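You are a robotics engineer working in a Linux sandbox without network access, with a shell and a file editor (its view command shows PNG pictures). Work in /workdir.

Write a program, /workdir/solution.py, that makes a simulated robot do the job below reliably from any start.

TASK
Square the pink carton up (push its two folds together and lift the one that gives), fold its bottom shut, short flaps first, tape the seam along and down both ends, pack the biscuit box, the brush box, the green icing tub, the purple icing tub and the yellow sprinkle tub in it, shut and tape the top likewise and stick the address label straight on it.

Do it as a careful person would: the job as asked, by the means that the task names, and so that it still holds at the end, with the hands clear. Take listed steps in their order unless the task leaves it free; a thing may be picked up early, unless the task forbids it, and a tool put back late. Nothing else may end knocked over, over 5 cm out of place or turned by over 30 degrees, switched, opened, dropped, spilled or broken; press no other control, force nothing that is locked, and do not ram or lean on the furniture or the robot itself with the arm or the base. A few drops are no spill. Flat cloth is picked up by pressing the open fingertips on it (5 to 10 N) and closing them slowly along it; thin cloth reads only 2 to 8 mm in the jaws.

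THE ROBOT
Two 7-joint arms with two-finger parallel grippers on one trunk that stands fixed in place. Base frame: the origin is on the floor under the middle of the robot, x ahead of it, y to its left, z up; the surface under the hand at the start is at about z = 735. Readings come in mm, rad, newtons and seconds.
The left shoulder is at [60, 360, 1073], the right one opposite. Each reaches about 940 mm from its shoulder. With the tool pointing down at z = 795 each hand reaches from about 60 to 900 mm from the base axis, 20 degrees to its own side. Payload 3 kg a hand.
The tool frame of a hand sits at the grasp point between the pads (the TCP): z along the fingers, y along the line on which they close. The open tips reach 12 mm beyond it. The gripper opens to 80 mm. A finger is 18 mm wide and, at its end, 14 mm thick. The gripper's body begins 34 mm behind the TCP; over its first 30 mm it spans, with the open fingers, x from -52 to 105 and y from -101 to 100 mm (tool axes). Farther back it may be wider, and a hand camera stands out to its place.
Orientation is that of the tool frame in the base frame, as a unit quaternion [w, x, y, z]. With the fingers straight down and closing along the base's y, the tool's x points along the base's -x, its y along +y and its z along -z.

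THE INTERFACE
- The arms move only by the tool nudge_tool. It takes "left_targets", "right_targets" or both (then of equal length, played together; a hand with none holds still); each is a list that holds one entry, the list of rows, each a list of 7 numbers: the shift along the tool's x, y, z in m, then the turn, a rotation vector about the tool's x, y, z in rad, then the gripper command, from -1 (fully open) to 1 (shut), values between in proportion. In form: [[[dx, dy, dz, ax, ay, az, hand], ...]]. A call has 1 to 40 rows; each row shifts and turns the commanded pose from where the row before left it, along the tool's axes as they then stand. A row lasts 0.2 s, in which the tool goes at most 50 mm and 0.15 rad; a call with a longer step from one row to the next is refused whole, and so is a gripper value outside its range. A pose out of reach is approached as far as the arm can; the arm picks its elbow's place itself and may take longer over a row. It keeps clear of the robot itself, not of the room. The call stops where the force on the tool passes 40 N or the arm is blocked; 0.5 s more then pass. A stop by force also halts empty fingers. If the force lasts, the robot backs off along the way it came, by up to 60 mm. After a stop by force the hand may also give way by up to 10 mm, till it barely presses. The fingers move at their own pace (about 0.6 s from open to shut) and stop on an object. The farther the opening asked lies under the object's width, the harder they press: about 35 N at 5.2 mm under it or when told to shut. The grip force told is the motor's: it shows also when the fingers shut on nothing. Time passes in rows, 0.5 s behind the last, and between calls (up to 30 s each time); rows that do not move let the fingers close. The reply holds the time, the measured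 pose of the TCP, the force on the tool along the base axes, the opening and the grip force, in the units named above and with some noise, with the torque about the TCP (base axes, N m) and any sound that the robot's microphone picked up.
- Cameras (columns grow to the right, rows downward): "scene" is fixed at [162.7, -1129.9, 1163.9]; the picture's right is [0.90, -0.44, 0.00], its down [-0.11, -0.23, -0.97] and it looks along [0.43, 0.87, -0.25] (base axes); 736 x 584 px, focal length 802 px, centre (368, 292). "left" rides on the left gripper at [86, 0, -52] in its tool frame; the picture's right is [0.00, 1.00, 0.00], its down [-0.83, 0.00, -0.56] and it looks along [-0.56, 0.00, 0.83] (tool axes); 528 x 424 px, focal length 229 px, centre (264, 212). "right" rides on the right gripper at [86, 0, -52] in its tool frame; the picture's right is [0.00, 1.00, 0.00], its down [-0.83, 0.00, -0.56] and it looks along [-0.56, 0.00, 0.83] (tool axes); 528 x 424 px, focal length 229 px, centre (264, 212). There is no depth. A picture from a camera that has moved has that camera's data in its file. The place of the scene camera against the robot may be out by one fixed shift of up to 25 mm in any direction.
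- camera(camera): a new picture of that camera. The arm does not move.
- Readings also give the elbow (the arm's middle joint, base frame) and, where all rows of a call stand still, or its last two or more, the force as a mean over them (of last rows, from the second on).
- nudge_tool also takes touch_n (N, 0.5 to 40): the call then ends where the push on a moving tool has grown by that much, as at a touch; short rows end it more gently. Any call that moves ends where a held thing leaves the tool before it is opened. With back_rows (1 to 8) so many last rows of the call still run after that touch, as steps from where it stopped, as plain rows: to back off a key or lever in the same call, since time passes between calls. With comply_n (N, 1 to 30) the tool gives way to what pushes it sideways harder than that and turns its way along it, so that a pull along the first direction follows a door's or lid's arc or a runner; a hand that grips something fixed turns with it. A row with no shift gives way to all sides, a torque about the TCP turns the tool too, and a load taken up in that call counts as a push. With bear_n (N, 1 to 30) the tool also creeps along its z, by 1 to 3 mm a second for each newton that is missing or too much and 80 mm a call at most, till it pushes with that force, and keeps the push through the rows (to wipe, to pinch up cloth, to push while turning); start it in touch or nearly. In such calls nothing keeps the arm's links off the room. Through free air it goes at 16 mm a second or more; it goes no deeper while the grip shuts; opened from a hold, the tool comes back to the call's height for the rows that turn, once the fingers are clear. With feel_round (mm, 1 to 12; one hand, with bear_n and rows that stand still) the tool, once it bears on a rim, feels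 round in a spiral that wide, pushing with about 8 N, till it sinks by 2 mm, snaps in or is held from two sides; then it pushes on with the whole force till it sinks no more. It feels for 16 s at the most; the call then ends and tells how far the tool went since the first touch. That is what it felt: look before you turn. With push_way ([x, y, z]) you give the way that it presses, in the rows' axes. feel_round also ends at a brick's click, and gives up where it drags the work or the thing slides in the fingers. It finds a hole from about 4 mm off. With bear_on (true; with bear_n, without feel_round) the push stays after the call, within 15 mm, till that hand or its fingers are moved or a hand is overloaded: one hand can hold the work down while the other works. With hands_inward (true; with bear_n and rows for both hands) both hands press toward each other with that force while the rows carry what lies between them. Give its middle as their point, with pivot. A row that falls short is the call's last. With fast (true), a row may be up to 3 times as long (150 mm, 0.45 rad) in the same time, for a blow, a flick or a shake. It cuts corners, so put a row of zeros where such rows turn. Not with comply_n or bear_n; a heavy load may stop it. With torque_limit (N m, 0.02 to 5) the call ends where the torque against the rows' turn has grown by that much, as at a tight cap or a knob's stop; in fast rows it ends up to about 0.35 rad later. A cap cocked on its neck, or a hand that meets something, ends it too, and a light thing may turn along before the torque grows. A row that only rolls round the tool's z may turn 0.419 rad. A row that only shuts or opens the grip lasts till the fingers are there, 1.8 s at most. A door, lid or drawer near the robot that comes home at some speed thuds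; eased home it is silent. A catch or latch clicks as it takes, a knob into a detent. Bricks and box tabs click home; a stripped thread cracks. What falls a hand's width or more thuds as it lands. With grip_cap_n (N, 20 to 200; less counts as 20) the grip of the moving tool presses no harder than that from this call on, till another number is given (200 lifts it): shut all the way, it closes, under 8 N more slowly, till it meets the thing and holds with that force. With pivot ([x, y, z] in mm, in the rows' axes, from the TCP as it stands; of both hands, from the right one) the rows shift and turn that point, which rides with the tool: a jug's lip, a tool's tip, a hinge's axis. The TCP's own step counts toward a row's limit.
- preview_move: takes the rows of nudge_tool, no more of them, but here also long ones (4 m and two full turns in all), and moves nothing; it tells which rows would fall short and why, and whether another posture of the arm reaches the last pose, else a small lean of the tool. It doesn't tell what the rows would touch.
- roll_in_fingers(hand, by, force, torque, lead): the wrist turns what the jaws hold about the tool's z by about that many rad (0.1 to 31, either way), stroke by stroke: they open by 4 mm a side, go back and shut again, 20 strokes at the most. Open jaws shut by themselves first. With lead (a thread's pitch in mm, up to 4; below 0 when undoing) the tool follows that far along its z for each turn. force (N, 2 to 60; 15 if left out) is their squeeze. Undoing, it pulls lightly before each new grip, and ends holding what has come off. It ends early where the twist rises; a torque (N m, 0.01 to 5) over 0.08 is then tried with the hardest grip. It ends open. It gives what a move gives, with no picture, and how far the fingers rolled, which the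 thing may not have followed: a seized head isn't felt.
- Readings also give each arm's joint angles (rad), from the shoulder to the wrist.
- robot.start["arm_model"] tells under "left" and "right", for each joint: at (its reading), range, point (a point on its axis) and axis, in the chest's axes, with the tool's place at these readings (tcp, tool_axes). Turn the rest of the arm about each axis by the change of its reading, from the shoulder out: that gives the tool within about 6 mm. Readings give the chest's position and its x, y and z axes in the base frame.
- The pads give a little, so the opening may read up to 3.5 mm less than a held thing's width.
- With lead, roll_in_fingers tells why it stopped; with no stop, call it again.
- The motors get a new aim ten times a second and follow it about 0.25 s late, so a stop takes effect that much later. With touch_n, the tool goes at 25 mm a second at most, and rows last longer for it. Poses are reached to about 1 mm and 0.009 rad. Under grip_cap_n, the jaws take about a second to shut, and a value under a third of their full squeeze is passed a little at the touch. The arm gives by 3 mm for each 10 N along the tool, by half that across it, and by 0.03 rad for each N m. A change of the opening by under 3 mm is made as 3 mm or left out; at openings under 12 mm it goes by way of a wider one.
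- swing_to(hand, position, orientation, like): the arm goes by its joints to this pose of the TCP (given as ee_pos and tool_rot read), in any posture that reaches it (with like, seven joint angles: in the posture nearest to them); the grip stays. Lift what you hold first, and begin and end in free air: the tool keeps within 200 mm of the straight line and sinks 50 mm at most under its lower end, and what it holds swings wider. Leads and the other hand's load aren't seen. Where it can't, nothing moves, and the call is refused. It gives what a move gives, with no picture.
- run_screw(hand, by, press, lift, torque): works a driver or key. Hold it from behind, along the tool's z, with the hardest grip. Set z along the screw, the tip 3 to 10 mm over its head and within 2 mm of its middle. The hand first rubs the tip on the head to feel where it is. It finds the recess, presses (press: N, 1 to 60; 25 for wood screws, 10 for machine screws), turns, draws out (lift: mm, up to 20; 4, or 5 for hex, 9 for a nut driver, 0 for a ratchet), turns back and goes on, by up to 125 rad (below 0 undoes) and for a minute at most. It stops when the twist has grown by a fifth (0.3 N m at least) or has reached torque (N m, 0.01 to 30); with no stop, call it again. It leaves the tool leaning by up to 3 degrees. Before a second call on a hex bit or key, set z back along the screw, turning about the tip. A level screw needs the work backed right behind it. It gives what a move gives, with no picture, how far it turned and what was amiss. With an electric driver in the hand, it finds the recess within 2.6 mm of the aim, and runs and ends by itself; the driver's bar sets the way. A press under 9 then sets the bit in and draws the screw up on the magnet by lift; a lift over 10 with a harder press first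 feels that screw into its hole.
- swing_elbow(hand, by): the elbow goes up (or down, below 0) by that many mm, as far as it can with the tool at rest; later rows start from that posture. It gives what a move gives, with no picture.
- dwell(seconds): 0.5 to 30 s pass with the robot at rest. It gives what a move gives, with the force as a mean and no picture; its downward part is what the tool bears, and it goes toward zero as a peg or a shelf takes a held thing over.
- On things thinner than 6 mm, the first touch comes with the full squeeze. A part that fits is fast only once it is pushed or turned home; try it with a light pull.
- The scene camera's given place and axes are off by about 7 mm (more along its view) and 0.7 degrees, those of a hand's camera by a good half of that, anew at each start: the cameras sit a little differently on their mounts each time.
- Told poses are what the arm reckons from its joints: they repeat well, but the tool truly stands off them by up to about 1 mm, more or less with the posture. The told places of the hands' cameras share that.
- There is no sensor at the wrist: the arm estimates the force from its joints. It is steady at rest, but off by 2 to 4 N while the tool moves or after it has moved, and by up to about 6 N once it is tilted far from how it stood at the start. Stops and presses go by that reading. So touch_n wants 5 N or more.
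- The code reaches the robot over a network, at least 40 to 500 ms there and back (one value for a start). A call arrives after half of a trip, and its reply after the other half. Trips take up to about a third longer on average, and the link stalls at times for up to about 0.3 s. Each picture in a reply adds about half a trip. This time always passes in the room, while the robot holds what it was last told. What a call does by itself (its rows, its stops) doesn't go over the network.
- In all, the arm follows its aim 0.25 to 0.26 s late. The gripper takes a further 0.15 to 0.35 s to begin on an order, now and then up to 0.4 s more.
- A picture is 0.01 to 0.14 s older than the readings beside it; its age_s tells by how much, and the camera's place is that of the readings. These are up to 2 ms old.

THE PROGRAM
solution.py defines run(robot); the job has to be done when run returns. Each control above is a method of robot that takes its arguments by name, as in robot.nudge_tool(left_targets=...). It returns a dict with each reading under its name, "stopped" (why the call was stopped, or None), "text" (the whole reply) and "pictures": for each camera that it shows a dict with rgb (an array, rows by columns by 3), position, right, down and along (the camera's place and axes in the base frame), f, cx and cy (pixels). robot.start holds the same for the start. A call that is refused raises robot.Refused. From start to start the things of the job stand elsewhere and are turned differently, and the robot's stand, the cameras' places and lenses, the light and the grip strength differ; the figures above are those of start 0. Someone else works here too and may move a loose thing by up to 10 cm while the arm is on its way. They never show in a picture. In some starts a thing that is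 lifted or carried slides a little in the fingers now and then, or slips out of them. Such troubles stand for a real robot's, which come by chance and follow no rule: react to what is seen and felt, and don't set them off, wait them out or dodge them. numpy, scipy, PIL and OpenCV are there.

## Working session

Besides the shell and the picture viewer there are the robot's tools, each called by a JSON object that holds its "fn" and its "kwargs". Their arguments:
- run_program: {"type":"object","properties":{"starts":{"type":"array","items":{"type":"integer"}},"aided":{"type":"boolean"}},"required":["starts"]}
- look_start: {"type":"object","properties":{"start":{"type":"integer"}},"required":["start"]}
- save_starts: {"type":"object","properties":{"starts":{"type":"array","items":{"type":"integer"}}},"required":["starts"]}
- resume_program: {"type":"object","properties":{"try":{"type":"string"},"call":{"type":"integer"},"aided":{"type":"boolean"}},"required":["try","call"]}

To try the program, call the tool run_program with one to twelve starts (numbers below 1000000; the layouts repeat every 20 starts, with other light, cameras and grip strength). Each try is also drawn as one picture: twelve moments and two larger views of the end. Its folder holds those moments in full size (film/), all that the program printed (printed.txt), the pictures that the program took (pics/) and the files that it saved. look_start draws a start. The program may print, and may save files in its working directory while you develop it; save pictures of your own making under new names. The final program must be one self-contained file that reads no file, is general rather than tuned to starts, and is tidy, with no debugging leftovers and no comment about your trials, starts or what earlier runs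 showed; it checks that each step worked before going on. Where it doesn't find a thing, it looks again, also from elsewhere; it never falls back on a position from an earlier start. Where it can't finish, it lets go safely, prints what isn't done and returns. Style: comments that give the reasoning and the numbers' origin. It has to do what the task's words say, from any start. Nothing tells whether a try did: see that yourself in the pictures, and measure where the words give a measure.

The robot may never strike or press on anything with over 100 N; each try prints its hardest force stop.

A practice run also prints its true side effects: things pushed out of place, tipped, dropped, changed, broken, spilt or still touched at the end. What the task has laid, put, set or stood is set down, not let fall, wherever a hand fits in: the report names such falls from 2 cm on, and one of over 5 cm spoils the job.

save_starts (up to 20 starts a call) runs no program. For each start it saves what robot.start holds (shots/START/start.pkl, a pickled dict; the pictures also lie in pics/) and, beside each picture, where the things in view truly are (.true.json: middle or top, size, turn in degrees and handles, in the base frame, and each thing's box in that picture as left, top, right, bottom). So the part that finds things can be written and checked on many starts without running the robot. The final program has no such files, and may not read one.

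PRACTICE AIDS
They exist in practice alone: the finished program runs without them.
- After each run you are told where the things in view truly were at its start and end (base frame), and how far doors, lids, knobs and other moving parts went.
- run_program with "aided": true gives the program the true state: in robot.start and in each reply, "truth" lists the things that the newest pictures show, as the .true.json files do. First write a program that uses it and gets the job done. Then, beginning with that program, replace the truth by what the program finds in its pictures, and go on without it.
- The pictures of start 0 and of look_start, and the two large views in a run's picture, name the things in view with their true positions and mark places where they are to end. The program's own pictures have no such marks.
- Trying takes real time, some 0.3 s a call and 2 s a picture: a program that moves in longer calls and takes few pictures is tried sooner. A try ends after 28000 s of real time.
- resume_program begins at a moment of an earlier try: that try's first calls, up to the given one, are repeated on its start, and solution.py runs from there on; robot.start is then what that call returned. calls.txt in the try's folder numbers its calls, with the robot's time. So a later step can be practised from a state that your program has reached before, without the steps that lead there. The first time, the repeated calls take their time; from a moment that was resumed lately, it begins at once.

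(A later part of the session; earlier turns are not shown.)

```bash
cd /workdir; cat src/d_eyes.py src/e_stand.py
```

```text
# ---------------------------------------------------------------- finding things

# How far the cameras may sit off their told places (mm, degrees), as the maker gives it.
MOUNT_DOUBT = {'scene': vec(12, 12, 12, 0.7, 0.7, 0.7), **dict.fromkeys(HANDS, vec(3, 3, 3, 0.35, 0.35, 0.35))}
FINGER_BALLS = ((6, 5, 11), (8, -5, 12), (13, -15, 13), (20, -25, 14), (26, -33, 14))      # outward, z, radius


def look(b, *cameras, loads=True):
    """New views; the arms are blanked out in them, and with `loads` what the hands hold."""
    views = []
    for camera in cameras or CAMERAS:
        picture, balls = b.call('camera', camera=camera)['pictures'][camera], []
        for hand, arm in b.arms.items():
            (p, R), half = b.pose(hand), b.get(hand, 'grip_width') / 2
            balls += [[*(p + R @ vec(0, side * (half + y), z)), r] for side in (1, -1) for y, z, r in FINGER_BALLS]
            whole = arm.balls(b.get(hand, 'joint angles'))
            balls += [*whole[:Arm.FINGERS]] * (hand != camera) + [*whole[Arm.LOAD:]] * loads
        views.append(View(camera, picture, b.mounts[camera], np.array(balls), b.casts.get(camera)))
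        b.casts[camera] = views[-1].cast
    return views


def best_fit(views, shape, guesses, doubt, least):
    """The numbers that explain most of the outline, from the guesses in turn; None if under `least` of it is met."""
    best, most = None, 0
    for guess in guesses:
        numbers, share, count = fit(views, shape, guess, doubt, 20)
        if share > least and count > 15 and share ** 2 * count > most:
            best, most = numbers, share ** 2 * count
            if share > 0.75:
                break
    return best


def find_carton(b, views):
    """Fits the carton, lying or standing, beginning with how it is thought to be. Returns False if it is not seen."""
    if b.box:
        shape, guess = box_shape(b.box.upright), b.box.numbers()
        free = guess[4:] < 85                          # shut flaps do not show in the outline
        doubt, spans = np.r_[30, 30, 10, 1.5, np.where(free, 15, 0.1)], np.r_[75, 75, 15, 0, 60 * free]
    else:
        shape, guess = tube_shape, b.tube and b.tube.numbers()
        doubt, spans = vec(30, 30, 10, 20), vec(75, 75, 15, 45)

    def guesses():
        if guess is not None:
            yield guess
            yield grope(views, shape, guess, spans * (np.arange(len(spans)) < 3))
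            yield grope(views, shape, guess, spans)
        if not b.box:
            for x, y, yaw in search(views, 'pink', TABLE + 6, LENGTH + WIDTH, WALL + 2 * FLAP, np.arange(-180, 0, 5), 1):
                yield vec(x - 180 * cosd(yaw), y - 180 * sind(yaw), yaw, 2)

    # Before the cameras' mounts are known, the views disagree by several pixels.
    numbers = best_fit(views, shape, guesses(), doubt, 0.5 if b.lessons else 0.25)
    if numbers is None:
        return False
    if 0 < b.lessons < 7 and len(views) == 3 and (b.box or numbers[3] > 80):
        # The opened carton has depth, so the first looks at it tell more of the mounts than the flat one did.
        numbers = fit(views, shape, numbers, doubt, 7, {camera: 0.3 * MOUNT_DOUBT[camera] for camera in CAMERAS})[0]
        b.lessons += 1
    if b.box:
        b.box = Box(*numbers[:3], b.box.upright, numbers[3], numbers[4:])
    else:
        b.tube = Tube(*numbers[:3], max(numbers[3], 2))
    b.blocks['carton'] = (b.box or b.tube).blocks()
    return True


def see_carton(b, *cameras):
    """The carton as it is now. Where it is not as it was thought to be, it may still be moving: then look once more."""
    for _ in range(4):
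        before = (b.box or b.tube).numbers()
        if not find_carton(b, look(b, *cameras)):
            raise Trouble('the carton is not seen')
        if np.hypot(*((b.box or b.tube).numbers() - before)[:2]) < 10:
            break
    return b.box or b.tube


def sought(name):
    """A loose thing's shape, then the colour, height, length and width of the patch by which it is first found."""
    if name == 'tape gun':
        return gun_shape, 'red', TABLE + 43, 128, 24
    if name == 'label':
        return label_shape(FEEDER_TOP), 'white', FEEDER_TOP, LABEL_LENGTH, LABEL_WIDTH
    length, width, height, colour = GOODS[name]
    return goods_shape(name), colour, TABLE + height, length, width


def note(b, name, place):
    def block(ahead, aside, *size):
        return *(place[:2] + rot(Z, place[2])[:2, :2] @ vec(ahead, aside)), place[2], *size

    b.places[name] = place
    if name == 'tape gun':                             # handle, roll and head
        b.blocks[name] = [block(10, 0, 70, 14, TABLE + 45, 5), block(133, 27, 53, 53, TABLE + 58, 53),
                          block(215, -15, 33, 30, TABLE + 58, 10)]
    elif name == 'label':                              # with its feeder
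        b.blocks[name] = [block(14, 0, 71, 60, FEEDER_TOP, 0)]
    else:
        length, width, height, _ = GOODS[name]
        b.blocks[name] = [block(0, 0, length / 2, width / 2, TABLE + height, width / 2 * (length == width))]


def find(b, name, views):
    """Fits a loose thing, where it was or else wherever its colour shows. Gun and label point away from the robot."""
    shape, colour, height, length, width = sought(name)

    def guesses():
        if name in b.places:
            yield b.places[name]
        yield from search(views, colour, height, length, width, np.arange(-90, 90, 8) if length > width else [0])

    # Pale patches abound, so they have to fit better.
    place = best_fit(views, shape, guesses(), vec(30, 30, 20), 0.62 if colour in ('cream', 'white') else 0.45)
    if place is not None:
        note(b, name, place)
    return place is not None


def close_in(b, hand, name, way_for):
    """Comes down by all but the last pose of the thing's way, looking from each. Returns the way as it is then."""
    for stage in range(len(way_for(b.places[name])) - 1):
        for _ in range(3):
            before = b.places[name]
            b.move(hand, way_for(before)[stage], step=30)
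            if not find(b, name, look(b, hand)):
                raise Trouble(f'the {name} is not seen')
            off = np.hypot(*(b.places[name] - before)[:2])
            if off > 20:
                raise Trouble(f'the {name} has been moved')
            if off < 6:
                break
    return way_for(b.places[name])


def see_held(b, hand, *cameras):
    """How far the held thing has slid between the pads, as `slid` takes it."""
    name, place, grip = b.held[hand]
    views, (p, R) = look(b, *cameras, loads=False), b.pose(hand)

    def shape(slide, eye):
        q, Q = slid(grip, slide)
        return {colour: [(solid - q) @ Q @ R.T + p for solid in solids]
                for colour, solids in sought(name)[0](place, eye).items()}

    slide = best_fit(views, shape, [np.zeros(3), vec(0, 0, 8), vec(0, 0, -8)], vec(5, 3, 5), 0.45)
    return np.zeros(3) if slide is None else slide


def viewpoints(b):
    """Both hands' poses for looking the work over; the first two are turned so that errors of the mounts show."""
    x, y = b.blocks['carton'][0][:2] if 'carton' in b.blocks else (HOME['left'][0][0], 0)
    lift = 0 if b.lessons == 0 else 70
    for ahead, aside, z, turn in ((-20, 190, 1040, 70), (90, 190, 1010, -35), (130, 250, 1100, 0), (-60, 380, 1100, 30)):
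        yield {hand: [(vec(np.clip(x + ahead, 430, 730), np.clip(y + side * aside, -430, 400), z + lift),
                       rot(Z, -side * turn) @ DOWN)] for hand, side in zip(HANDS, (1, -1))}


def learn_mounts(b, views):
    """Finds how the cameras really sit, from the one flat carton that all the views have to agree on."""
    numbers, share, _ = fit(views, tube_shape, b.tube.numbers() * vec(1, 1, 1, 0) + vec(0, 0, 0, 2), vec(30, 30, 10, 0.01),
                            20, MOUNT_DOUBT)
    if share < 0.72:
        b.mounts = {camera: np.zeros(6) for camera in CAMERAS}
        raise Trouble('the pictures of the carton do not agree')
    b.tube, b.lessons = Tube(*numbers), 1
    b.edge = (b.tube.fold + 180 * b.tube.u)[0] - 150       # the work top reaches at least as near as the flat carton


def survey(b):
    """Finds the carton and all that stands about it, from as many places as that takes."""
    b.home()
    views = look(b)
    missing = ['carton', *(name for name in (*GOODS, 'tape gun', 'label') if name not in b.packed)]
    if find_carton(b, views):
        missing.remove('carton')
    for k, ways in enumerate([*viewpoints(b), None]):
        if b.lessons or k >= 2:
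            if 'carton' in missing and find_carton(b, views):
                missing.remove('carton')
            if not b.lessons and 'carton' not in missing:
                learn_mounts(b, views)
            missing = [name for name in missing if name == 'carton' or not find(b, name, views)]
        if not missing or not ways:
            break
        b.ready(ways)
        views += look(b, *HANDS)
    # A thing that is only hidden now is looked at anyway before it is taken.
    if unseen := [name for name in missing if name not in b.places]:
        raise Trouble('not found: ' + ', '.join(unseen))


# ---------------------------------------------------------------- squaring the carton up

BENT = 134                       # the wall creases spring back by some 44 degrees, so they go that far past square


def square_ways(tube):
    """Both hands' poses that open the lying tube and bend it past square, by stages.

    The left fingers stop the left fold. The pad of the right hand's outer finger sits in the right fold and
    leads it on its arc. From square on, its press holds the tube on the table, and the left hand makes way.
    """
    u, start = tube.u, tube.theta
    hand = rot(tube.v, 4) @ frame(-Z, -tube.v)             # 4 degrees keep the inner finger just off the top wall

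    def place(theta, along, up):
        # The tube slides right as it opens, so that it stays within the room that it took when flat.
        return tube.fold + (along + min(140 * (cosd(start) - cosd(theta)), 80 * cosd(start))) * u + up * Z

    def stop(theta, gap):
        # From 57 degrees on the wall meets the back of the hand, 39 mm ahead of the fingers and 64 mm above the fold.
        along = min(-CARD * sind(theta), (64 * cosd(theta) - CARD) / sind(theta) - 39)
        return tip_pose(place(theta, along - gap, 2.7), leaning(-u, 3), -1)

    def lead(theta, gap, press):
        # Only a push on the upper layer opens the flat carton, so the fingertip begins 1.5 mm above the hinge.
        up = CARD + 0.5 + WIDTH * sind(theta) + np.interp(theta, (20, 45), (1.5, 0)) - press
        return place(theta, LENGTH + WIDTH * cosd(theta) + gap, up) - hand @ vec(0, -40, TIP), hand

    def squeezed(theta):
        # The arms give about 1 mm for each newton of squeeze between them, and 1 mm for 3 N of press.
        overlap = np.interp(theta, (6, 25, 45), (9, 7, 4))
        return stop(theta, -overlap), lead(theta, -overlap, np.interp(theta, (45, 85), (0, 5)))

    rising = np.r_[start + np.arange(0, 6, 2), np.linspace(start + 8, 93, 12)] if start < 80 else [start, max(start, 93)]
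    over = np.linspace(rising[-1], BENT, 7)
    held, aside = lead(rising[-1], -2, 5), shifted(stop(87, 60), 200 * Z)
    stages = {'down': [[shifted(pose, rise * Z) for pose in (stop(start, 10), lead(start, 9, 0))] for rise in (170, 50, 0)],
              'raise': [squeezed(a) for a in rising],
              'leave': [(shifted(stop(rising[-1], 12), 60 * Z), held), (aside, held)],
              'bend': [(aside, lead(a, -1, np.interp(a, (100, BENT), (5, 1.5)))) for a in over],
              'ease': [(aside, lead(a, 0, 1.5)) for a in (*over[-2:0:-1], 91)],
              'away': [(aside, lead(91, 0, -8)), (aside, lead(91, 10, -90))]}
    return {name: paired(moments) for name, moments in stages.items()}


def outline(corners):
    """Small balls along the sides of a polygon."""
    return np.array([[*(p + (q - p) * k), 3] for p, q in zip(corners, np.roll(corners, 1, 0)) for k in np.arange(0, 1, 0.05)])


def room_for(b, flat):
    """The least gap that the squaring hands, and the flat carton itself, leave to the things about."""
    stages = square_ways(flat)
    hands = np.vstack([hand_balls([stages['down'][hand][-1], *stages['raise'][hand][::3]], opening)
                       for hand, opening in zip(HANDS, (50, 80))])
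    card = outline([flat.fold + 10 * Z + i * flat.u + j * flat.v for i, j in ((0, 126), (0, -126), (360, -126), (360, 126))])
    return min(gap_to_blocks(hands, b.clutter()), gap_to_blocks(card, b.clutter()) + 8)


def make_room(b, flat):
    """Slides the flat carton a little under two fingertips where the hands would not fit beside its folds; tells if it did."""
    def moved(dx, dy, turn):
        x, y, _ = flat.fold + 180 * flat.u + vec(dx, dy, 0) - 180 * rot(Z, turn) @ flat.u
        return Tube(x, y, flat.yaw + turn, flat.theta)

    if flat.theta > 8 or room_for(b, flat) > 6:
        return False
    moves = [vec(dx, dy, turn) for dx in (0, -20, -35, -50) for dy in range(-45, 46, 15) for turn in (0, -6, 6, -12, 12)]
    goal = moved(*max(moves, key=lambda m: min(room_for(b, moved(*m)), 12) - np.linalg.norm(m * vec(1, 1, 2)) / 15))
    if room_for(b, goal) < room_for(b, flat) + 3:
        return False
    start, end = ((tube.fold + 180 * tube.u + (6 + TIP) * Z, frame(-Z, -tube.v)) for tube in (flat, goal))
    hand = 'left' if start[0][1] > 0 else 'right'
    b.ready({hand: [shifted(start, 200 * Z), start, end]}, 80)
    b.drag(hand, start, end)
    b.tube = goal
    b.home()
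    see_carton(b)
    return True


def open_tube(b):
    for _ in range(3):                                     # the fingertips may slip on the card
        if not make_room(b, b.tube):
            break
    b.jaws('left', 50, still=0)
    b.jaws('right', 80, still=0)
    b.ready(joined(square_ways(b.tube)))
    for stage in (1, 2):
        before, tube = b.tube, see_carton(b)
        if np.linalg.norm(tube.fold - before.fold) > 20:
            raise Trouble('the carton has been moved')
        stages = square_ways(tube)
        if b.go(part(stages['down'], 1, stage + 1), **({'step': 5, 'touch_n': 10} if stage == 2 else {})):
            raise Trouble('a hand meets something beside the carton')
    b.tube = Tube(*(tube.fold + 80 * cosd(tube.theta) * tube.u)[:2], tube.yaw, 89)
    for name, step in (('raise', 6), ('leave', 30), ('bend', 8), ('ease', 10), ('away', 30)):
        b.go(stages[name], step=step, still=3)
        if name == 'bend':
            b.dwell(4)                                     # a crease takes its set only with time


def square_up(b):
    if b.tube.theta < 83 or b.tube.theta > 95:
        open_tube(b)
    if not 83 <= see_carton(b).theta <= 95:
        raise Trouble('the carton does not stay square')
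```

```bash
cd /workdir; cat src/f_flaps.py src/g_carry.py
```

```text
# ---------------------------------------------------------------- folding flaps
# Card springs back by some 50 degrees at a flap's crease, so each flap is bent that far past where it is to stay.

def on_flap(crease, out, angle, radius, lean, edge=-1, off=0):
    """A fingertip's edge on a flap that is folded in by `angle`, `radius` from its crease and `off` above it."""
    point = crease - out * (radius * sind(angle) - off * cosd(angle)) + Z * (radius * cosd(angle) + off * sind(angle))
    return tip_pose(point, leaning(out, lean), edge)


def raising(crease, out, lean, angle):
    """The side of the fingers meets the edge of a flap that stands at `angle` and brings it upright."""
    def at(a, off):
        return tip_pose(crease - out * (FLAP * sind(a) - off) + Z * (FLAP * cosd(a) - 12), leaning(out, lean), -1)

    return [at(angle, 16), *(at(a, 1) for a in np.linspace(angle, 0, 5)[:4])]


def from_above(hand, way, rise, out=np.zeros(3)):
    """The way with two poses put before it: one to swing to, clear of the other hand, and one right above it."""
    aside = Y * (60 if hand == 'left' else -60)
    return [shifted(way[0], Z * rise + out + aside), shifted(way[0], Z * rise), *way]


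def long_sides(box):
    """Hand, flap, crease and way out for the long flaps.

    Each hand stands 38 mm to its own side, so that the arms pass each other. Its open fingers (47 mm to
    either side) still straddle the middle, so the two pushes do not spin the carton.
    """
    return [(hand, flap, box.rim + side * (WIDTH / 2 * box.f + 38 * box.s), side * box.f)
            for hand, flap, side in zip(HANDS, SIDES[2:], (1, -1))]


def short_sides(box):
    """The same for the short flaps, which hinge 3.5 mm lower."""
    return [(hand, hand, box.rim + out * LENGTH / 2 - 3.5 * Z, out) for hand, out in zip(HANDS, (box.s, -box.s))]


def begin(b, ways_for, jaws):
    """Brings the hands to the flaps, after a last look from above them. Returns the ways for the carton as seen."""
    b.ready(ways_for(b.box), jaws)
    before = b.box
    if np.linalg.norm(see_carton(b).rim - before.rim) > 30:
        raise Trouble('the carton has been moved')
    ways = ways_for(b.box)
    b.go(part(ways, 1, 3), step=15)
    return ways


def splay(b, sides):
    """Bends two flaps out of the way. For packing they go farther, and are held there so that they stay low."""
    most, flaps = 118 if b.box.upright else 100, [flap for _, flap, _, _ in sides(b.box)]

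    def ways_for(box):
        return {hand: from_above(hand, [on_flap(crease, out, a, 60, 12, 1) for a in
                                        (max(1.3 * box.flaps[flap], 0) + 8, *np.linspace(-10, -most, 10))], 60, 50 * out)
                for hand, flap, crease, out in sides(box)}

    if max(b.box.flaps[flap] for flap in flaps) < 65 - most:
        return
    ways = begin(b, ways_for, 80 if sides is long_sides else 0)
    b.box.flaps.update(dict.fromkeys(flaps, 49 - most))
    b.go(part(ways, 3), step=10)
    if b.box.upright:
        b.dwell(3)
    b.go({hand: [*way[:5:-1], shifted(way[6], 130 * Z)] for hand, way in ways.items()}, step=20)
    box = see_carton(b)
    if max(box.flaps[flap] for flap in flaps) > 65 - most:
        raise Trouble('a flap does not stay out of the way')


def fold_short(b):
    def ways_for(box):
        ways = {}
        for hand, flap, crease, out in short_sides(box):
            way = raising(crease, out, 12, min(box.flaps[flap] - 4, 0))
            way += [on_flap(crease, out, a, r, 12, -1, 1) for a, r in ((0, 70), (15, 69), (30, 67), (45, 64), (60, 61), (77, 58))]
            # Past level, the tip's other edge takes over nearer the crease, and the hand comes upright to clear the rim.
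            way += [on_flap(crease, out, a, r, lean, 1) for a, r, lean in
                    ((90, 40, 12), (105, 39, 10), (120, 39, 7), (132, 39, 4), (142, 40, 2), (151, 40, 0), (159, 39.5, 0))]
            ways[hand] = from_above(hand, way, 60)
        return ways

    ways = begin(b, ways_for, 50)
    b.go(part(ways, 3, 11), step=6)
    b.box.flaps.update({flap: max(b.box.flaps[flap], 45) for flap in HANDS})
    ways = ways_for(see_carton(b))                         # raising the flaps may have slid the light carton
    b.box.flaps.update(dict.fromkeys(HANDS, 92))
    b.go(part(ways, 11), step=6)
    b.dwell(8)
    b.go({hand: [*way[-2:-8:-1], shifted(way[-7], 120 * Z)] for hand, way in ways.items()}, step=10)


def fold_long(b):
    """Presses the long flaps down on the short ones. They come up again to about 40 degrees till they are taped."""
    def ways_for(box):
        ways = {}
        for hand, flap, crease, out in long_sides(box):
            way = raising(crease, out, 0, min(box.flaps[flap] - 4, 0))
            way += [on_flap(crease, out, a, r, lean, -1, 2) for a, r, lean in
                    ((10, 56, 2), (20, 54, 5), (35, 50, 9), (50, 46, 13), (65, 42, 16), (74, 40, 16))]
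            ways[hand] = from_above(hand, way + [on_flap(crease, out, 92, 25, 18, 1, 2)], 110)
        return ways

    ways = begin(b, ways_for, 80)
    b.go(part(ways, 3, 7), step=6)
    # The folds take a few newtons; much more means that a short flap stands proud and a long one jams on its edge.
    touched = b.go(part(ways, 7), step=5, touch_n=16)
    if touched and max(np.linalg.norm(b.aim[hand][0] - way[-1][0]) for hand, way in ways.items()) > 6:
        b.box.flaps.update(far=0, near=0)
        b.go({hand: [way[7], shifted(way[7], 120 * Z)] for hand, way in ways.items()}, step=10)
        raise Trouble('a long flap jams on a short one')
    b.dwell(8)
    b.box.flaps.update(far=40, near=40)
    b.go({hand: [*way[12:9:-1], shifted(way[10], 120 * Z)] for hand, way in ways.items()}, step=10)


def folded(box):
    return min(box.flaps['left'], box.flaps['right']) > 80 and min(box.flaps['far'], box.flaps['near']) > 24


def shut(b):
    if folded(b.box):
        return
    splay(b, long_sides)                                   # upright, they would stand in the way of the hands' bodies
    fold_short(b)
    fold_long(b)
    b.home()
    if not folded(see_carton(b)):
        raise Trouble('the flaps do not stay folded')


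def open_out(b):
    splay(b, long_sides)
    splay(b, short_sides)


# ---------------------------------------------------------------- moving the carton

def footprint(box):
    return outline([box.foot(15) + END * i * box.s + 78 * j * box.f for i, j in ((1, 1), (1, -1), (-1, -1), (-1, 1))])


def work_place(b, upright):
    """Square to the robot, near where both arms work best, with room for the hands in all that is still to come."""
    peeling = hand_balls(peel_way(b.places['label'])[1:3], 50)

    def merit(box):
        hands = clasp(box.foot(76), 90, 0, 14)
        if not upright:
            hands += clasp(box.top - 75 * Z, 90, 180, 14) + clasp(box.foot(146) + 37 * box.f, 90, 30, 14)
        room = min(gap_to_blocks(footprint(box), b.clutter()) - 10, gap_to_blocks(hand_balls(hands, 80), b.clutter()),
                   gap_to_blocks(taping_balls(box), b.blocks['label']), gap_to_blocks(peeling, box.blocks()) if upright else 15)
        return min(room, 15) - np.hypot(box.rim[0] - 510, 1.5 * (box.rim[1] + 45)) / 15

    return max((Box(x, y, 90, upright, 0, [90] * 4) for x in range(440, 640, 10) for y in range(-95, 6, 10) if x > b.edge + 80),
               key=merit)


def clasp(middle, yaw, roll, gap, pitch=7):
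    """Both hands with their fingertips flat on the end walls, `gap` off them; at roll 0 the cameras are up.

    Only the tips' flat ends have grip on card, so the hands slope by no more than 7 degrees while they hold.
    """
    s, pitch = vec(cosd(yaw), sind(yaw), 0), pitch * cosd(roll)
    poses = []
    for out in (s, -s):
        up = rot(s, roll) @ Z
        R = frame(-out * cosd(pitch) - up * sind(pitch), up)
        poses.append((middle + out * (END + gap + 9 * sind(abs(pitch))) - R[:, 2] * TIP, R))
    return poses


def roll_ways(start, end):
    """Clasps the carton, lifts it, rolls it and sets it down; start and end are (middle, yaw, roll) of the clasp."""
    def at(place, rise, gap, pitch=7):
        return clasp(place[0] + rise * Z, *place[1:], gap, pitch)

    # 5 mm of overlap a side presses with some 15 N; at 965 mm the corners swing clear of the goods.
    rolling = [[a + (b - a) * k for a, b in zip(start, end)] for k in np.linspace(0, 1, 11)]
    stages = {'near': [at(start, 190, 50, 25), at(start, 0, 14)], 'press': [at(start, 0, -5), at(start, 15, -5)],
              'roll': [at(place, 965 - place[0][2], -5) for place in rolling] + [at(end, 12, -5)],
              'set': [at(end, 0, -5), at(end, 0, 14)], 'away': [at(end, 210, 50, 25)]}
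    return {name: paired(moments) for name, moments in stages.items()}


def roll_carton(b, choices_for, goal, opening):
    """Takes the carton to the goal by the best of the ways that `choices_for` makes for it as it is seen."""
    def merit(stages):
        room = min(gap_to_blocks(hand_balls(way, opening), b.clutter()) for way in joined(stages).values())
        return min(b.score(joined(stages)), 0.15) + min(room, 15) / 100

    choices = choices_for(b.box or b.tube)
    best = max(range(len(choices)), key=lambda k: merit(choices[k]))
    b.ready(joined(choices[best]), opening)
    stages = choices_for(see_carton(b))[best]
    b.go(stages['near'], step=30, turn=0.12)
    b.go(stages['press'], step=5)
    try:
        b.go(stages['roll'], step=25, turn=0.12)
    except Trouble:                                        # it is not left in the air: back the way it came
        ways = joined(stages)
        reached = min(range(2, 16), key=lambda k: steps_between(b.aim['left'], ways['left'][k], 1, 0.005))
        b.go({hand: way[max(reached - 1, 2):0:-1] for hand, way in ways.items()}, step=10, turn=0.08)
        raise
    b.box = Box(*goal.numbers()[:3], goal.upright)
    b.go(stages['set'], step=4)
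    b.go(stages['away'], step=35, turn=0.12)
    see_carton(b)


def upend(b):
    """Stands the squared tube bottom up.

    The clasp is high and 20 mm toward the bottom flaps, which keeps the hands above the goods at both ends.
    """
    def choice(tube, up, roll):
        start = tube.fold + (LENGTH / 2 + (up - CARD) * cosd(tube.theta)) * tube.u - 20 * tube.v + up * Z
        end = goal.foot(FLAP + WALL / 2 + 21) + (up - CARD - WIDTH / 2) * goal.f
        return roll_ways((start, tube.yaw + 180, roll), (end, goal.yaw, roll + 90))

    def choices_for(tube):
        return [choice(tube, up, roll) for up in (115, 127) for roll in (-90, -60, -45, -30, -135, -180)]

    if not b.box:
        goal = work_place(b, False)
        roll_carton(b, choices_for, goal, 20)


def turn_over(b):
    def choices_for(box):
        return [roll_ways((box.top - 75 * Z, box.yaw, -180), (goal.foot(76), goal.yaw, 0))]

    if not b.box.upright:
        goal = work_place(b, True)
        roll_carton(b, choices_for, goal, 80)


def shove(b, goal):
    """Slides the open carton to the goal, with two fingers against a wall from inside; they also square it to the robot."""
    for axis, half in (('f', WIDTH / 2), ('s', LENGTH / 2)):
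        def to_go(box):
            return (goal.rim - box.rim) @ getattr(box, axis) * getattr(box, axis)

        def way_for(box):
            out = unit(to_go(box))
            R = frame(-Z, -rot(Z, goal.yaw - box.yaw) @ out)
            start = box.rim - 11 * Z + (half - 9) * out
            end = start + to_go(box) - 8 * out
            return [(p, R) for p in (start - 12 * out + 120 * Z, start - 12 * out, end + 8 * out, end, end + 120 * Z)]

        if np.linalg.norm(to_go(b.box)) > 12:
            hand = max(HANDS, key=lambda hand: b.score({hand: way_for(b.box)}, alone=True))
            b.park(other(hand))
            b.ready({hand: way_for(b.box)}, 80)
            way = way_for(see_carton(b))
            b.move(hand, *way[:2], step=20)
            b.box.rim = b.box.rim + to_go(b.box)
            b.move(hand, *way[2:4], step=8)
            b.move(hand, way[4])
            see_carton(b)
```

```bash
cd /workdir; cat src/h_tape.py src/i_pack.py
```

```text
# ---------------------------------------------------------------- taping
# The gun's axes: origin in the middle of the handle, x toward the roller, y toward the blade's side.

GUN_GRIP, GUN_ROLLER, HANDLE_WIDTH = vec(55, 0, 0), vec(235.7, -30.1, 0), 22
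GUN_TO_TOOL = rot(Y, -17) @ DOWN       # held near the roll, to spare the grip; the lean keeps the hand's body off it
GUN_BALLS = np.array([[*((vec(x, y, 0) - GUN_GRIP) @ GUN_TO_TOOL), r]
                      for x, y, r in ((-45, 0, 22), (-5, 0, 22), (133, 27, 58), (215, -15, 40))])
NEAR, TOP, FAR = 4, 10, 76             # how far the handle leads on the right end wall, the top and the left end wall


def gun_way(place):
    axes = rot(Z, place[2])
    pose = vec(*place[:2], TABLE + 29) + axes @ GUN_GRIP, axes @ GUN_TO_TOOL
    return [shifted(pose, Z * rise) for rise in (250, 120, 55, 0)]


def take_gun(b):
    b.ready({'right': gun_way(b.places['tape gun'])}, 50)
    way = close_in(b, 'right', 'tape gun', lambda place: gun_way(place)[1:])
    b.move('right', way[1], shifted(way[2], 30 * Z), step=15)
    if b.move('right', way[2], step=5, still=2, touch_n=10):
        raise Trouble('the fingers meet something beside the handle')
    b.take('right', 'tape gun', HANDLE_WIDTH, GUN_BALLS)
    if b.gun_place is None:
        b.gun_place = b.places['tape gun']
    b.shift('right', 20 * Z, step=4)
    b.shift('right', 230 * Z, step=25)


def gun_slide(b):
    if not b.grips('right', HANDLE_WIDTH):
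        b.let_go('right', 50)
        raise Trouble('the tape gun has slipped out of the hand')
    return see_held(b, 'right', 'scene', 'left')


def put_gun_back(b):
    place = b.gun_place
    b.park('left')
    b.ready({'right': gun_way(place)})
    slide = gun_slide(b)
    way = [slid(pose, slide) for pose in gun_way(place)]
    b.move('right', way[1], shifted(way[3], 30 * Z), step=20)
    b.move('right', shifted(way[3], 2 * Z), step=3, still=2, touch_n=12)
    b.let_go('right', 50)
    note(b, 'tape gun', place)
    b.gun_place = None
    b.move('right', way[1], step=10)
    b.move('right', way[0])


def rolling(box, along, up, lean, pry=0):
    """The hand's pose with the roller's middle at this place from the top's middle; the handle leads by `lean`.

    With `pry` the hand is turned on by that much about its grip. The gun then twists in the jaws, which makes a
    soft spring: a straight push of the stiff arm would shove the light carton away.
    """
    x, y = -box.s * sind(lean) - Z * cosd(lean), Z * sind(lean) - box.s * cosd(lean)
    axes = np.column_stack([x, y, np.cross(x, y)])
    return box.top + box.s * along + Z * up + axes @ (GUN_GRIP - GUN_ROLLER), axes @ rot(Z, -pry) @ GUN_TO_TOOL


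def taping_balls(box):
    """The hand and the gun where they come lowest, at the left end wall."""
    way = [rolling(box, *place) for place in ((115, -50, FAR), (117, -48, 55), (160, -48, 45))]
    return np.vstack([hand_balls(way, HANDLE_WIDTH), *(np.c_[p + GUN_BALLS[:, :3] @ R.T, GUN_BALLS[:, 3]] for p, R in way)])


class Strip:
    """One strip of tape: up the right end wall, along the seam and down the left end wall.

    The roller's radius is 13 mm, so it touches the top at up = 13 and the end walls at along = 121.
    Tape is heard to rip off the roll once it sticks, and to snap when the blade cuts it.
    """

    COURSE = ((-170, 130, 0), (-150, -50, NEAR), (-118, -50, NEAR, 6), (-118, -10, NEAR, 16), (-118, 20, NEAR),
              (-95, 20, TOP), (10, 13, TOP), (100, 13, TOP), (98, 15, FAR), (125, 0, FAR), (115, -50, FAR),
              (117, -48, 36), (160, -48, 45), (160, 45, 35))           # in the rough, for choosing postures

    def __init__(self, b):
        self.b, self.slide, self.place = b, np.zeros(3), vec(*self.COURSE[0], 0)

    def course(self, start=0, stop=None):
        return [slid(rolling(self.b.box, *place), self.slide) for place in self.COURSE[start:stop]]

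    def go(self, *places, **how):
        """Moves through the places (along, up, lean, pry), turning about the roller on the way."""
        way = []
        for place in places:
            place, last = np.r_[place, 0][:4], self.place
            n = int(np.abs(place - last)[2:].max() / 4) + 1
            way += [slid(rolling(self.b.box, *(last + (place - last) * k / n)), self.slide) for k in range(1, n + 1)]
            self.place = place
        self.b.move('right', *way, **how)

    def press(self, along, up, most):
        """Presses the roller on in steps of 1.5 mm till the tape takes."""
        self.b.heard.clear()
        for _ in range(int(most / 1.5)):
            self.go(self.place + 1.5 * vec(along, up, 0, 0), step=1.5, still=2)
            if self.b.heard['rip']:
                break

    def hold_flaps(self):
        """The left fingers straddle the seam and press both flaps down, with some 10 N, then lean out of the gun's way.

        Steep flaps stand as far apart as the fingers. So the hand comes down rolled and off the middle, to get
        the near finger behind its flap first, and then swerves to do the same for the far one.
        """
        def way_for(box):
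            off = max(51 - FLAP * sind(min(box.flaps['far'], box.flaps['near']) - 2), 0)
            return [tip_pose(box.top + 82 * box.s + across * box.f + up * Z, rot(box.s, roll) @ leaning(box.s, lean), 1)
                    for across, up, roll, lean in ((0, 173, 0, 10), (-off, 100, -18, 10), (-off, 66, -18, 10),
                                                   (off, 55, -18, 10), (off / 2, 38, 0, 10), (0, 23, 0, 10),
                                                   (0, -5, 0, 10), (0, -7, 0, 30), (0, -7, 0, 58))]

        b = self.b
        b.ready({'left': way_for(b.box) + way_for(b.box)[-1:] * 6, 'right': self.course(0, 1) * 9 + self.course(1, 7)},
                80, stay=('right',))
        box = see_carton(b, 'scene', 'left')
        way = way_for(box)
        b.move('left', way[1])
        b.move('left', *way[2:7], step=5, turn=0.08, still=2)
        b.move('left', *way[7:], turn=0.08)
        # Seen from the side, flaps that still stand show against the hand behind them.
        scene, = look(b, 'scene')
        above = box.top + grid(np.arange(10, 81, 10), (-45, 45), 35) @ rot(Z, box.yaw).T
        if sample(scene.mask('pink'), scene.project(above)[0]).mean() > 0.4:
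            b.move('left', *way[7:5:-1], way[1], step=10, turn=0.08)
            raise Trouble('a flap has slipped past the fingers')
        box.flaps.update(far=90, near=90)
        b.jaws('left', 56)

    def up_right_wall(self):
        self.go((-170, 130, 0), (-150, -50, NEAR), step=20)
        self.slide = gun_slide(self.b)
        self.go((-150, -50, NEAR), (-126, -50, NEAR), step=5, still=3)
        for pry in (1, 2, 3, 4, 6):
            self.go((-121, -50, NEAR, pry), step=3, turn=0.03, still=2)
        for up, pry in ((-40, 7), (-30, 8), (-20, 8.5), (-10, 9)):
            self.go((-121, up, NEAR, pry), step=3, still=2)
        self.go((-123, -10, NEAR), (-126, -8, NEAR), (-124, 20, NEAR), step=4, turn=0.08, still=3)

    def along_seam(self):
        b = self.b
        find_carton(b, look(b, 'scene', 'left'))           # the roller may have pushed it along
        self.go((-100, 20, TOP), step=4, turn=0.08, still=3)
        self.press(0, -1, 12)
        level = self.place[1] - 1
        for along in (-70, -40, 10):
            self.go((along, level, TOP), step=5, still=3)
        b.shift('left', 30 * Z + 20 * b.box.s, step=5)     # by now the tape holds the flaps down
        b.shift('left', 100 * Z + 150 * b.box.s + 100 * X, step=30)
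        b.park('left')
        for along in (50, 100):
            self.go((along, level, TOP), step=5, still=3)
        self.go((100, 22, TOP), (98, 24, FAR), step=14, still=3)

    def down_left_wall(self):
        """The left hand bears on the far flap meanwhile, so that the roller has something to press against."""
        b = self.b
        find_carton(b, look(b, 'scene', 'left'))
        box = b.box
        bearing = tip_pose(box.top + 62 * box.f - 10 * box.s - 10 * Z, leaning(box.f * cosd(20) + box.s * sind(20), 20), 1)
        way = [shifted(bearing, 110 * Z + 40 * box.f), shifted(bearing, 25 * Z), bearing]
        b.ready({'left': way + [bearing] * 4 + way[:1], 'right': self.course(8, 9) * 3 + self.course(9, 13) + self.course(12, 13)},
                80, stay=('right',))
        b.move('left', way[1], step=15)
        b.move('left', bearing, step=3, still=2)
        find_carton(b, look(b, 'scene', 'left'))
        self.go((120, 22, FAR), (130, 6, FAR), (130, -7, FAR), step=3, still=3)
        self.press(-1, 0, 18)
        wall = self.place[0]
        for up in (-18, -28, -38, -48):
            self.go((self.place[0] - 0.5, up, FAR), step=3, still=3)
        self.cut(wall - 3)
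        self.go((135, -48, 45), (160, -48, 45), step=8, still=3)
        b.move('left', way[0], step=15)
        b.park('left')
        self.go((160, 45, 35), (100, 80, 25), (-190, 130, 0), step=20)

    def cut(self, along):
        """Rocks the gun back about its roller till the blade meets the tape."""
        self.b.heard.clear()
        for lean in (70, 60, 50, 45, 42, 39, 36, 33, 30, 27, 24):
            self.go((along, -48, lean), step=8, still=3)
            if self.b.heard['snap']:
                break

    def lay(self):
        self.b.park('left')
        self.b.ready({'right': self.course()}, alone=True)
        self.hold_flaps()
        self.up_right_wall()
        self.along_seam()
        self.down_left_wall()


def taped(b):
    """Whether tape is seen all along the seam and down both end walls. Glare may hide it from one of the cameras."""
    b.home()
    views = look(b)
    if not find_carton(b, views):
        raise Trouble('the carton is not seen')
    box, (scene, left, right) = b.box, views
    seam, down = box.top + np.arange(-100, 101, 5)[:, None] * box.s, box.top - np.arange(5, 35, 3)[:, None] * Z
    return all(max(view.share('orange', points)[1] for view in facing) > 0.7 for points, facing in
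               ((seam, views), (down - END * box.s, (scene, right)), (down + END * box.s, (left,))))


def seal(b):
    if 'right' in b.held:
        put_gun_back(b)
    if b.box.flaps['far'] > 85 and taped(b):
        return
    take_gun(b)
    Strip(b).lay()
    put_gun_back(b)
    if not taped(b):
        raise Trouble('the tape does not run along the seam and down both ends')


# ---------------------------------------------------------------- packing

# The short flaps are bent far into the carton to make them stay, which leaves the goods only the middle 60 mm
# of its length: three tubs on the floor, the biscuit box across them and the brush box on top. The hand is
# nearly as long as the opening, so it dips in tilted and leans its camera clear of the rim.
# `bite` is the TCP's height as a thing is taken and `depth` as it is let go, both above the work top: taken by its
# top, a thing hangs as deep into the carton as can be.
Berth = namedtuple('Berth', 'along across bite depth tilt lean')
BERTHS = dict(zip(GOODS, (Berth(-18, 36, 37, 61, 14, 20), Berth(-18, -36, 37, 61, 14, 20), Berth(18, 0, 37, 61, 14, 14),
                          Berth(0, 0, 32, 75, 0, 14), Berth(0, 0, 15, 93, 0, 0))))


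def pick_way(name, place, turn):
    pose = vec(*place[:2], TABLE + BERTHS[name].bite), leaning(rot(Z, place[2] + turn) @ X, -BERTHS[name].lean)
    return [shifted(pose, Z * rise) for rise in (240, 45, 0)]


def stow_way(name, box, side):
    berth = BERTHS[name]
    R = rot(np.cross(box.s * (np.sign(berth.along) or 1), Z), berth.tilt) @ leaning(box.f * side, -berth.lean)
    return [(box.foot(up) + berth.along * box.s + berth.across * box.f, R) for up in (265, 165, berth.depth)]


def stow_side(b, name, hand):
    """To which side of the carton the hand's camera is best turned, as (score, side)."""
    sides = [np.sign(BERTHS[name].across)] if BERTHS[name].across else (-1, 1)
    return max((b.score({hand: stow_way(name, b.box, side)}, alone=True), side) for side in sides)


def picks(b, name, box, place=None):
    """Turns at which the hand fits over the thing, as (room, turn), roomiest first."""
    length, width, _, _ = GOODS[name]
    place, blocks = b.places[name] if place is None else place, b.clutter(name)
    if box:                                                # with its splayed flaps
        blocks += [(*box.rim[:2], box.yaw, along, across, box.rim[2] + 35, 0) for along, across in ((END + 72, 78), (END, 78 + 72))]
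    return sorted(((min(gap_to_blocks(hand_balls(pick_way(name, place, turn)[2:], width + 18), blocks), 15), turn)
                   for turn in range(0, 360, 15 if length == width else 180)), reverse=True)


def draw_out(b, name):
    """Slides a box clear where something tall beside it leaves no room for the hand's body.

    For that the fingers stand in line with the box, so that the body is no wider than it.
    """
    length, width, height, _ = GOODS[name]
    blocks = b.clutter(name) + b.blocks['carton']

    def way_for(place, turn):
        pose = vec(*place[:2], TABLE + height + TIP), rot(Z, place[2] + turn) @ DOWN
        return [shifted(pose, Z * rise) for rise in (220, 0)]

    def merit(move, turn):
        here, there = b.places[name], b.places[name] + move
        room = min(gap_to_blocks(hand_balls(way_for(here, turn)[1:] + way_for(there, turn)[1:], 60), blocks),
                   gap_to_blocks(outline(cuboid(there, length, width, 9, 9)[[0, 2, 6, 4]]), blocks))
        return (min(room, 8) + picks(b, name, None, there)[0][0] + picks(b, name, b.box, there)[0][0] / 4
                - np.linalg.norm(move) / 12)

    moves = [vec(dx, dy, 0) for dx in range(-60, 21, 20) for dy in range(-60, 61, 20)]
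    move, turn = max(((move, turn) for move in moves for turn in (90, -90)), key=lambda choice: merit(*choice))
    hand = max(HANDS, key=lambda hand: b.score({hand: way_for(b.places[name], turn)}, alone=True))
    b.park(other(hand))
    b.ready({hand: way_for(b.places[name], turn)}, 60)
    start = close_in(b, hand, name, lambda place: way_for(place, turn))[1]
    b.drag(hand, start, shifted(start, move))
    note(b, name, b.places[name] + move)
    if not find(b, name, look(b, hand)):
        raise Trouble(f'the {name} is not seen')


def make_way(b):
    """Slides the carton away from the next of the goods where the hand does not fit between."""
    waiting = [name for name in GOODS if name not in b.packed]

    def merit(box):
        passed = [Box(x, y, 90, True) for x, y in ((box.rim[0], b.box.rim[1]), box.rim[:2])]
        if min(gap_to_blocks(footprint(at), b.clutter()) for at in passed) < 8:
            return -np.inf
        rooms = [min(picks(b, name, box)[0][0], 10) for name in waiting]
        return 2 * rooms[0] + sum(rooms) - np.abs(box.rim - b.box.rim).sum() / 25

    if picks(b, waiting[0], b.box)[0][0] < 8:
        x, y, _ = b.box.rim
        xs = [x, *np.arange(x - 25, max(b.edge + 70, 320), -25)]
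        shove(b, max((Box(x, y + dy, 90, True) for x in xs for dy in range(-100, 101, 25)), key=merit))


def fetch(b, name):
    length, width, height, _ = GOODS[name]
    for _ in range(3):
        if length > width and picks(b, name, None)[0][0] < 5:
            draw_out(b, name)
    make_way(b)
    choices = []
    for hand in HANDS:
        stowing = stow_side(b, name, hand)[0]
        for room, turn in picks(b, name, b.box)[:16]:
            way = pick_way(name, b.places[name], turn)
            if options := b.options({hand: way}, alone=True):
                swing = np.abs(options[0][1][hand] - b.get(hand, 'joint angles')).max()
                # The leaflet leans back right behind the goods, so the hand should reach little past them.
                past = (hand_balls(way[2:], width + 18) - np.r_[way[2][0], 0]) @ vec(1, 0, -0.5, 1)
                choices.append((min(options[0][0], stowing, 0.3) + room / 30 - swing / 50 - past.max() / 250, hand, turn))
    if not choices:
        raise Trouble(f'the {name} is out of reach')
    _, hand, turn = max(choices)
    b.park(other(hand))
    b.ready({hand: pick_way(name, b.places[name], turn)}, width + 18)
    way = close_in(b, hand, name, lambda place: pick_way(name, place, turn))
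    b.move(hand, way[1])
    if b.move(hand, way[2], step=5, touch_n=8) and b.aim[hand][0][2] > way[2][0][2] + 3:
        raise Trouble(f'the hand meets something above the {name}')
    radius = 0.65 * max(width, height)
    b.take(hand, name, width, np.array([[x * (length - width), 0, BERTHS[name].bite - height / 2, radius] for x in (-0.5, 0, 0.5)]))
    b.move(hand, way[0], step=25)


def stow(b, hand):
    name = b.held[hand].name
    width, side = GOODS[name][1], stow_side(b, name, hand)[1]

    def check():
        if not b.grips(hand, width):
            b.let_go(hand, width + 18)
            raise Trouble(f'the {name} has slipped out of the hand')

    check()
    b.ready({hand: stow_way(name, b.box, side)})
    way = stow_way(name, see_carton(b), side)
    b.move(hand, *way[:2])
    check()
    b.move(hand, shifted(way[2], 50 * Z), step=15)
    if b.move(hand, way[2], step=5, touch_n=7) and b.aim[hand][0][2] > way[2][0][2] + 14:
        raise Trouble(f'the {name} does not go in')
    b.let_go(hand, width + 8)
    b.move(hand, way[1], step=15)
    b.move(hand, way[0])


def lies_inside(b, name, views):
    """Whether a good part of the thing's top is seen in the carton; walls and shade may hide the rest."""
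    length, width, height, colour = GOODS[name]
    berth = BERTHS[name]
    level = b.box.foot(min(berth.depth - berth.bite, 6 if length == width else 99) + height)
    points = level + grid(np.arange(-96, 97, 4), np.arange(-68, 69, 4), 0) @ rot(Z, b.box.yaw).T
    return max(np.prod(view.share(colour, points)) for view in views) * 4 * 4 > 0.15 * length * width


def pack(b, name):
    if not b.held:
        if name not in b.blocks and lies_inside(b, name, look(b, *HANDS)):
            return b.packed.append(name)
        fetch(b, name)
    hand, = b.held
    stow(b, hand)
    if not lies_inside(b, name, look(b, hand)):
        raise Trouble(f'the {name} is not seen in the carton')
    b.packed.append(name)


def shut_top(b):
    if max(b.box.flaps.values()) < -30:
        shove(b, work_place(b, True))
    shut(b)
```

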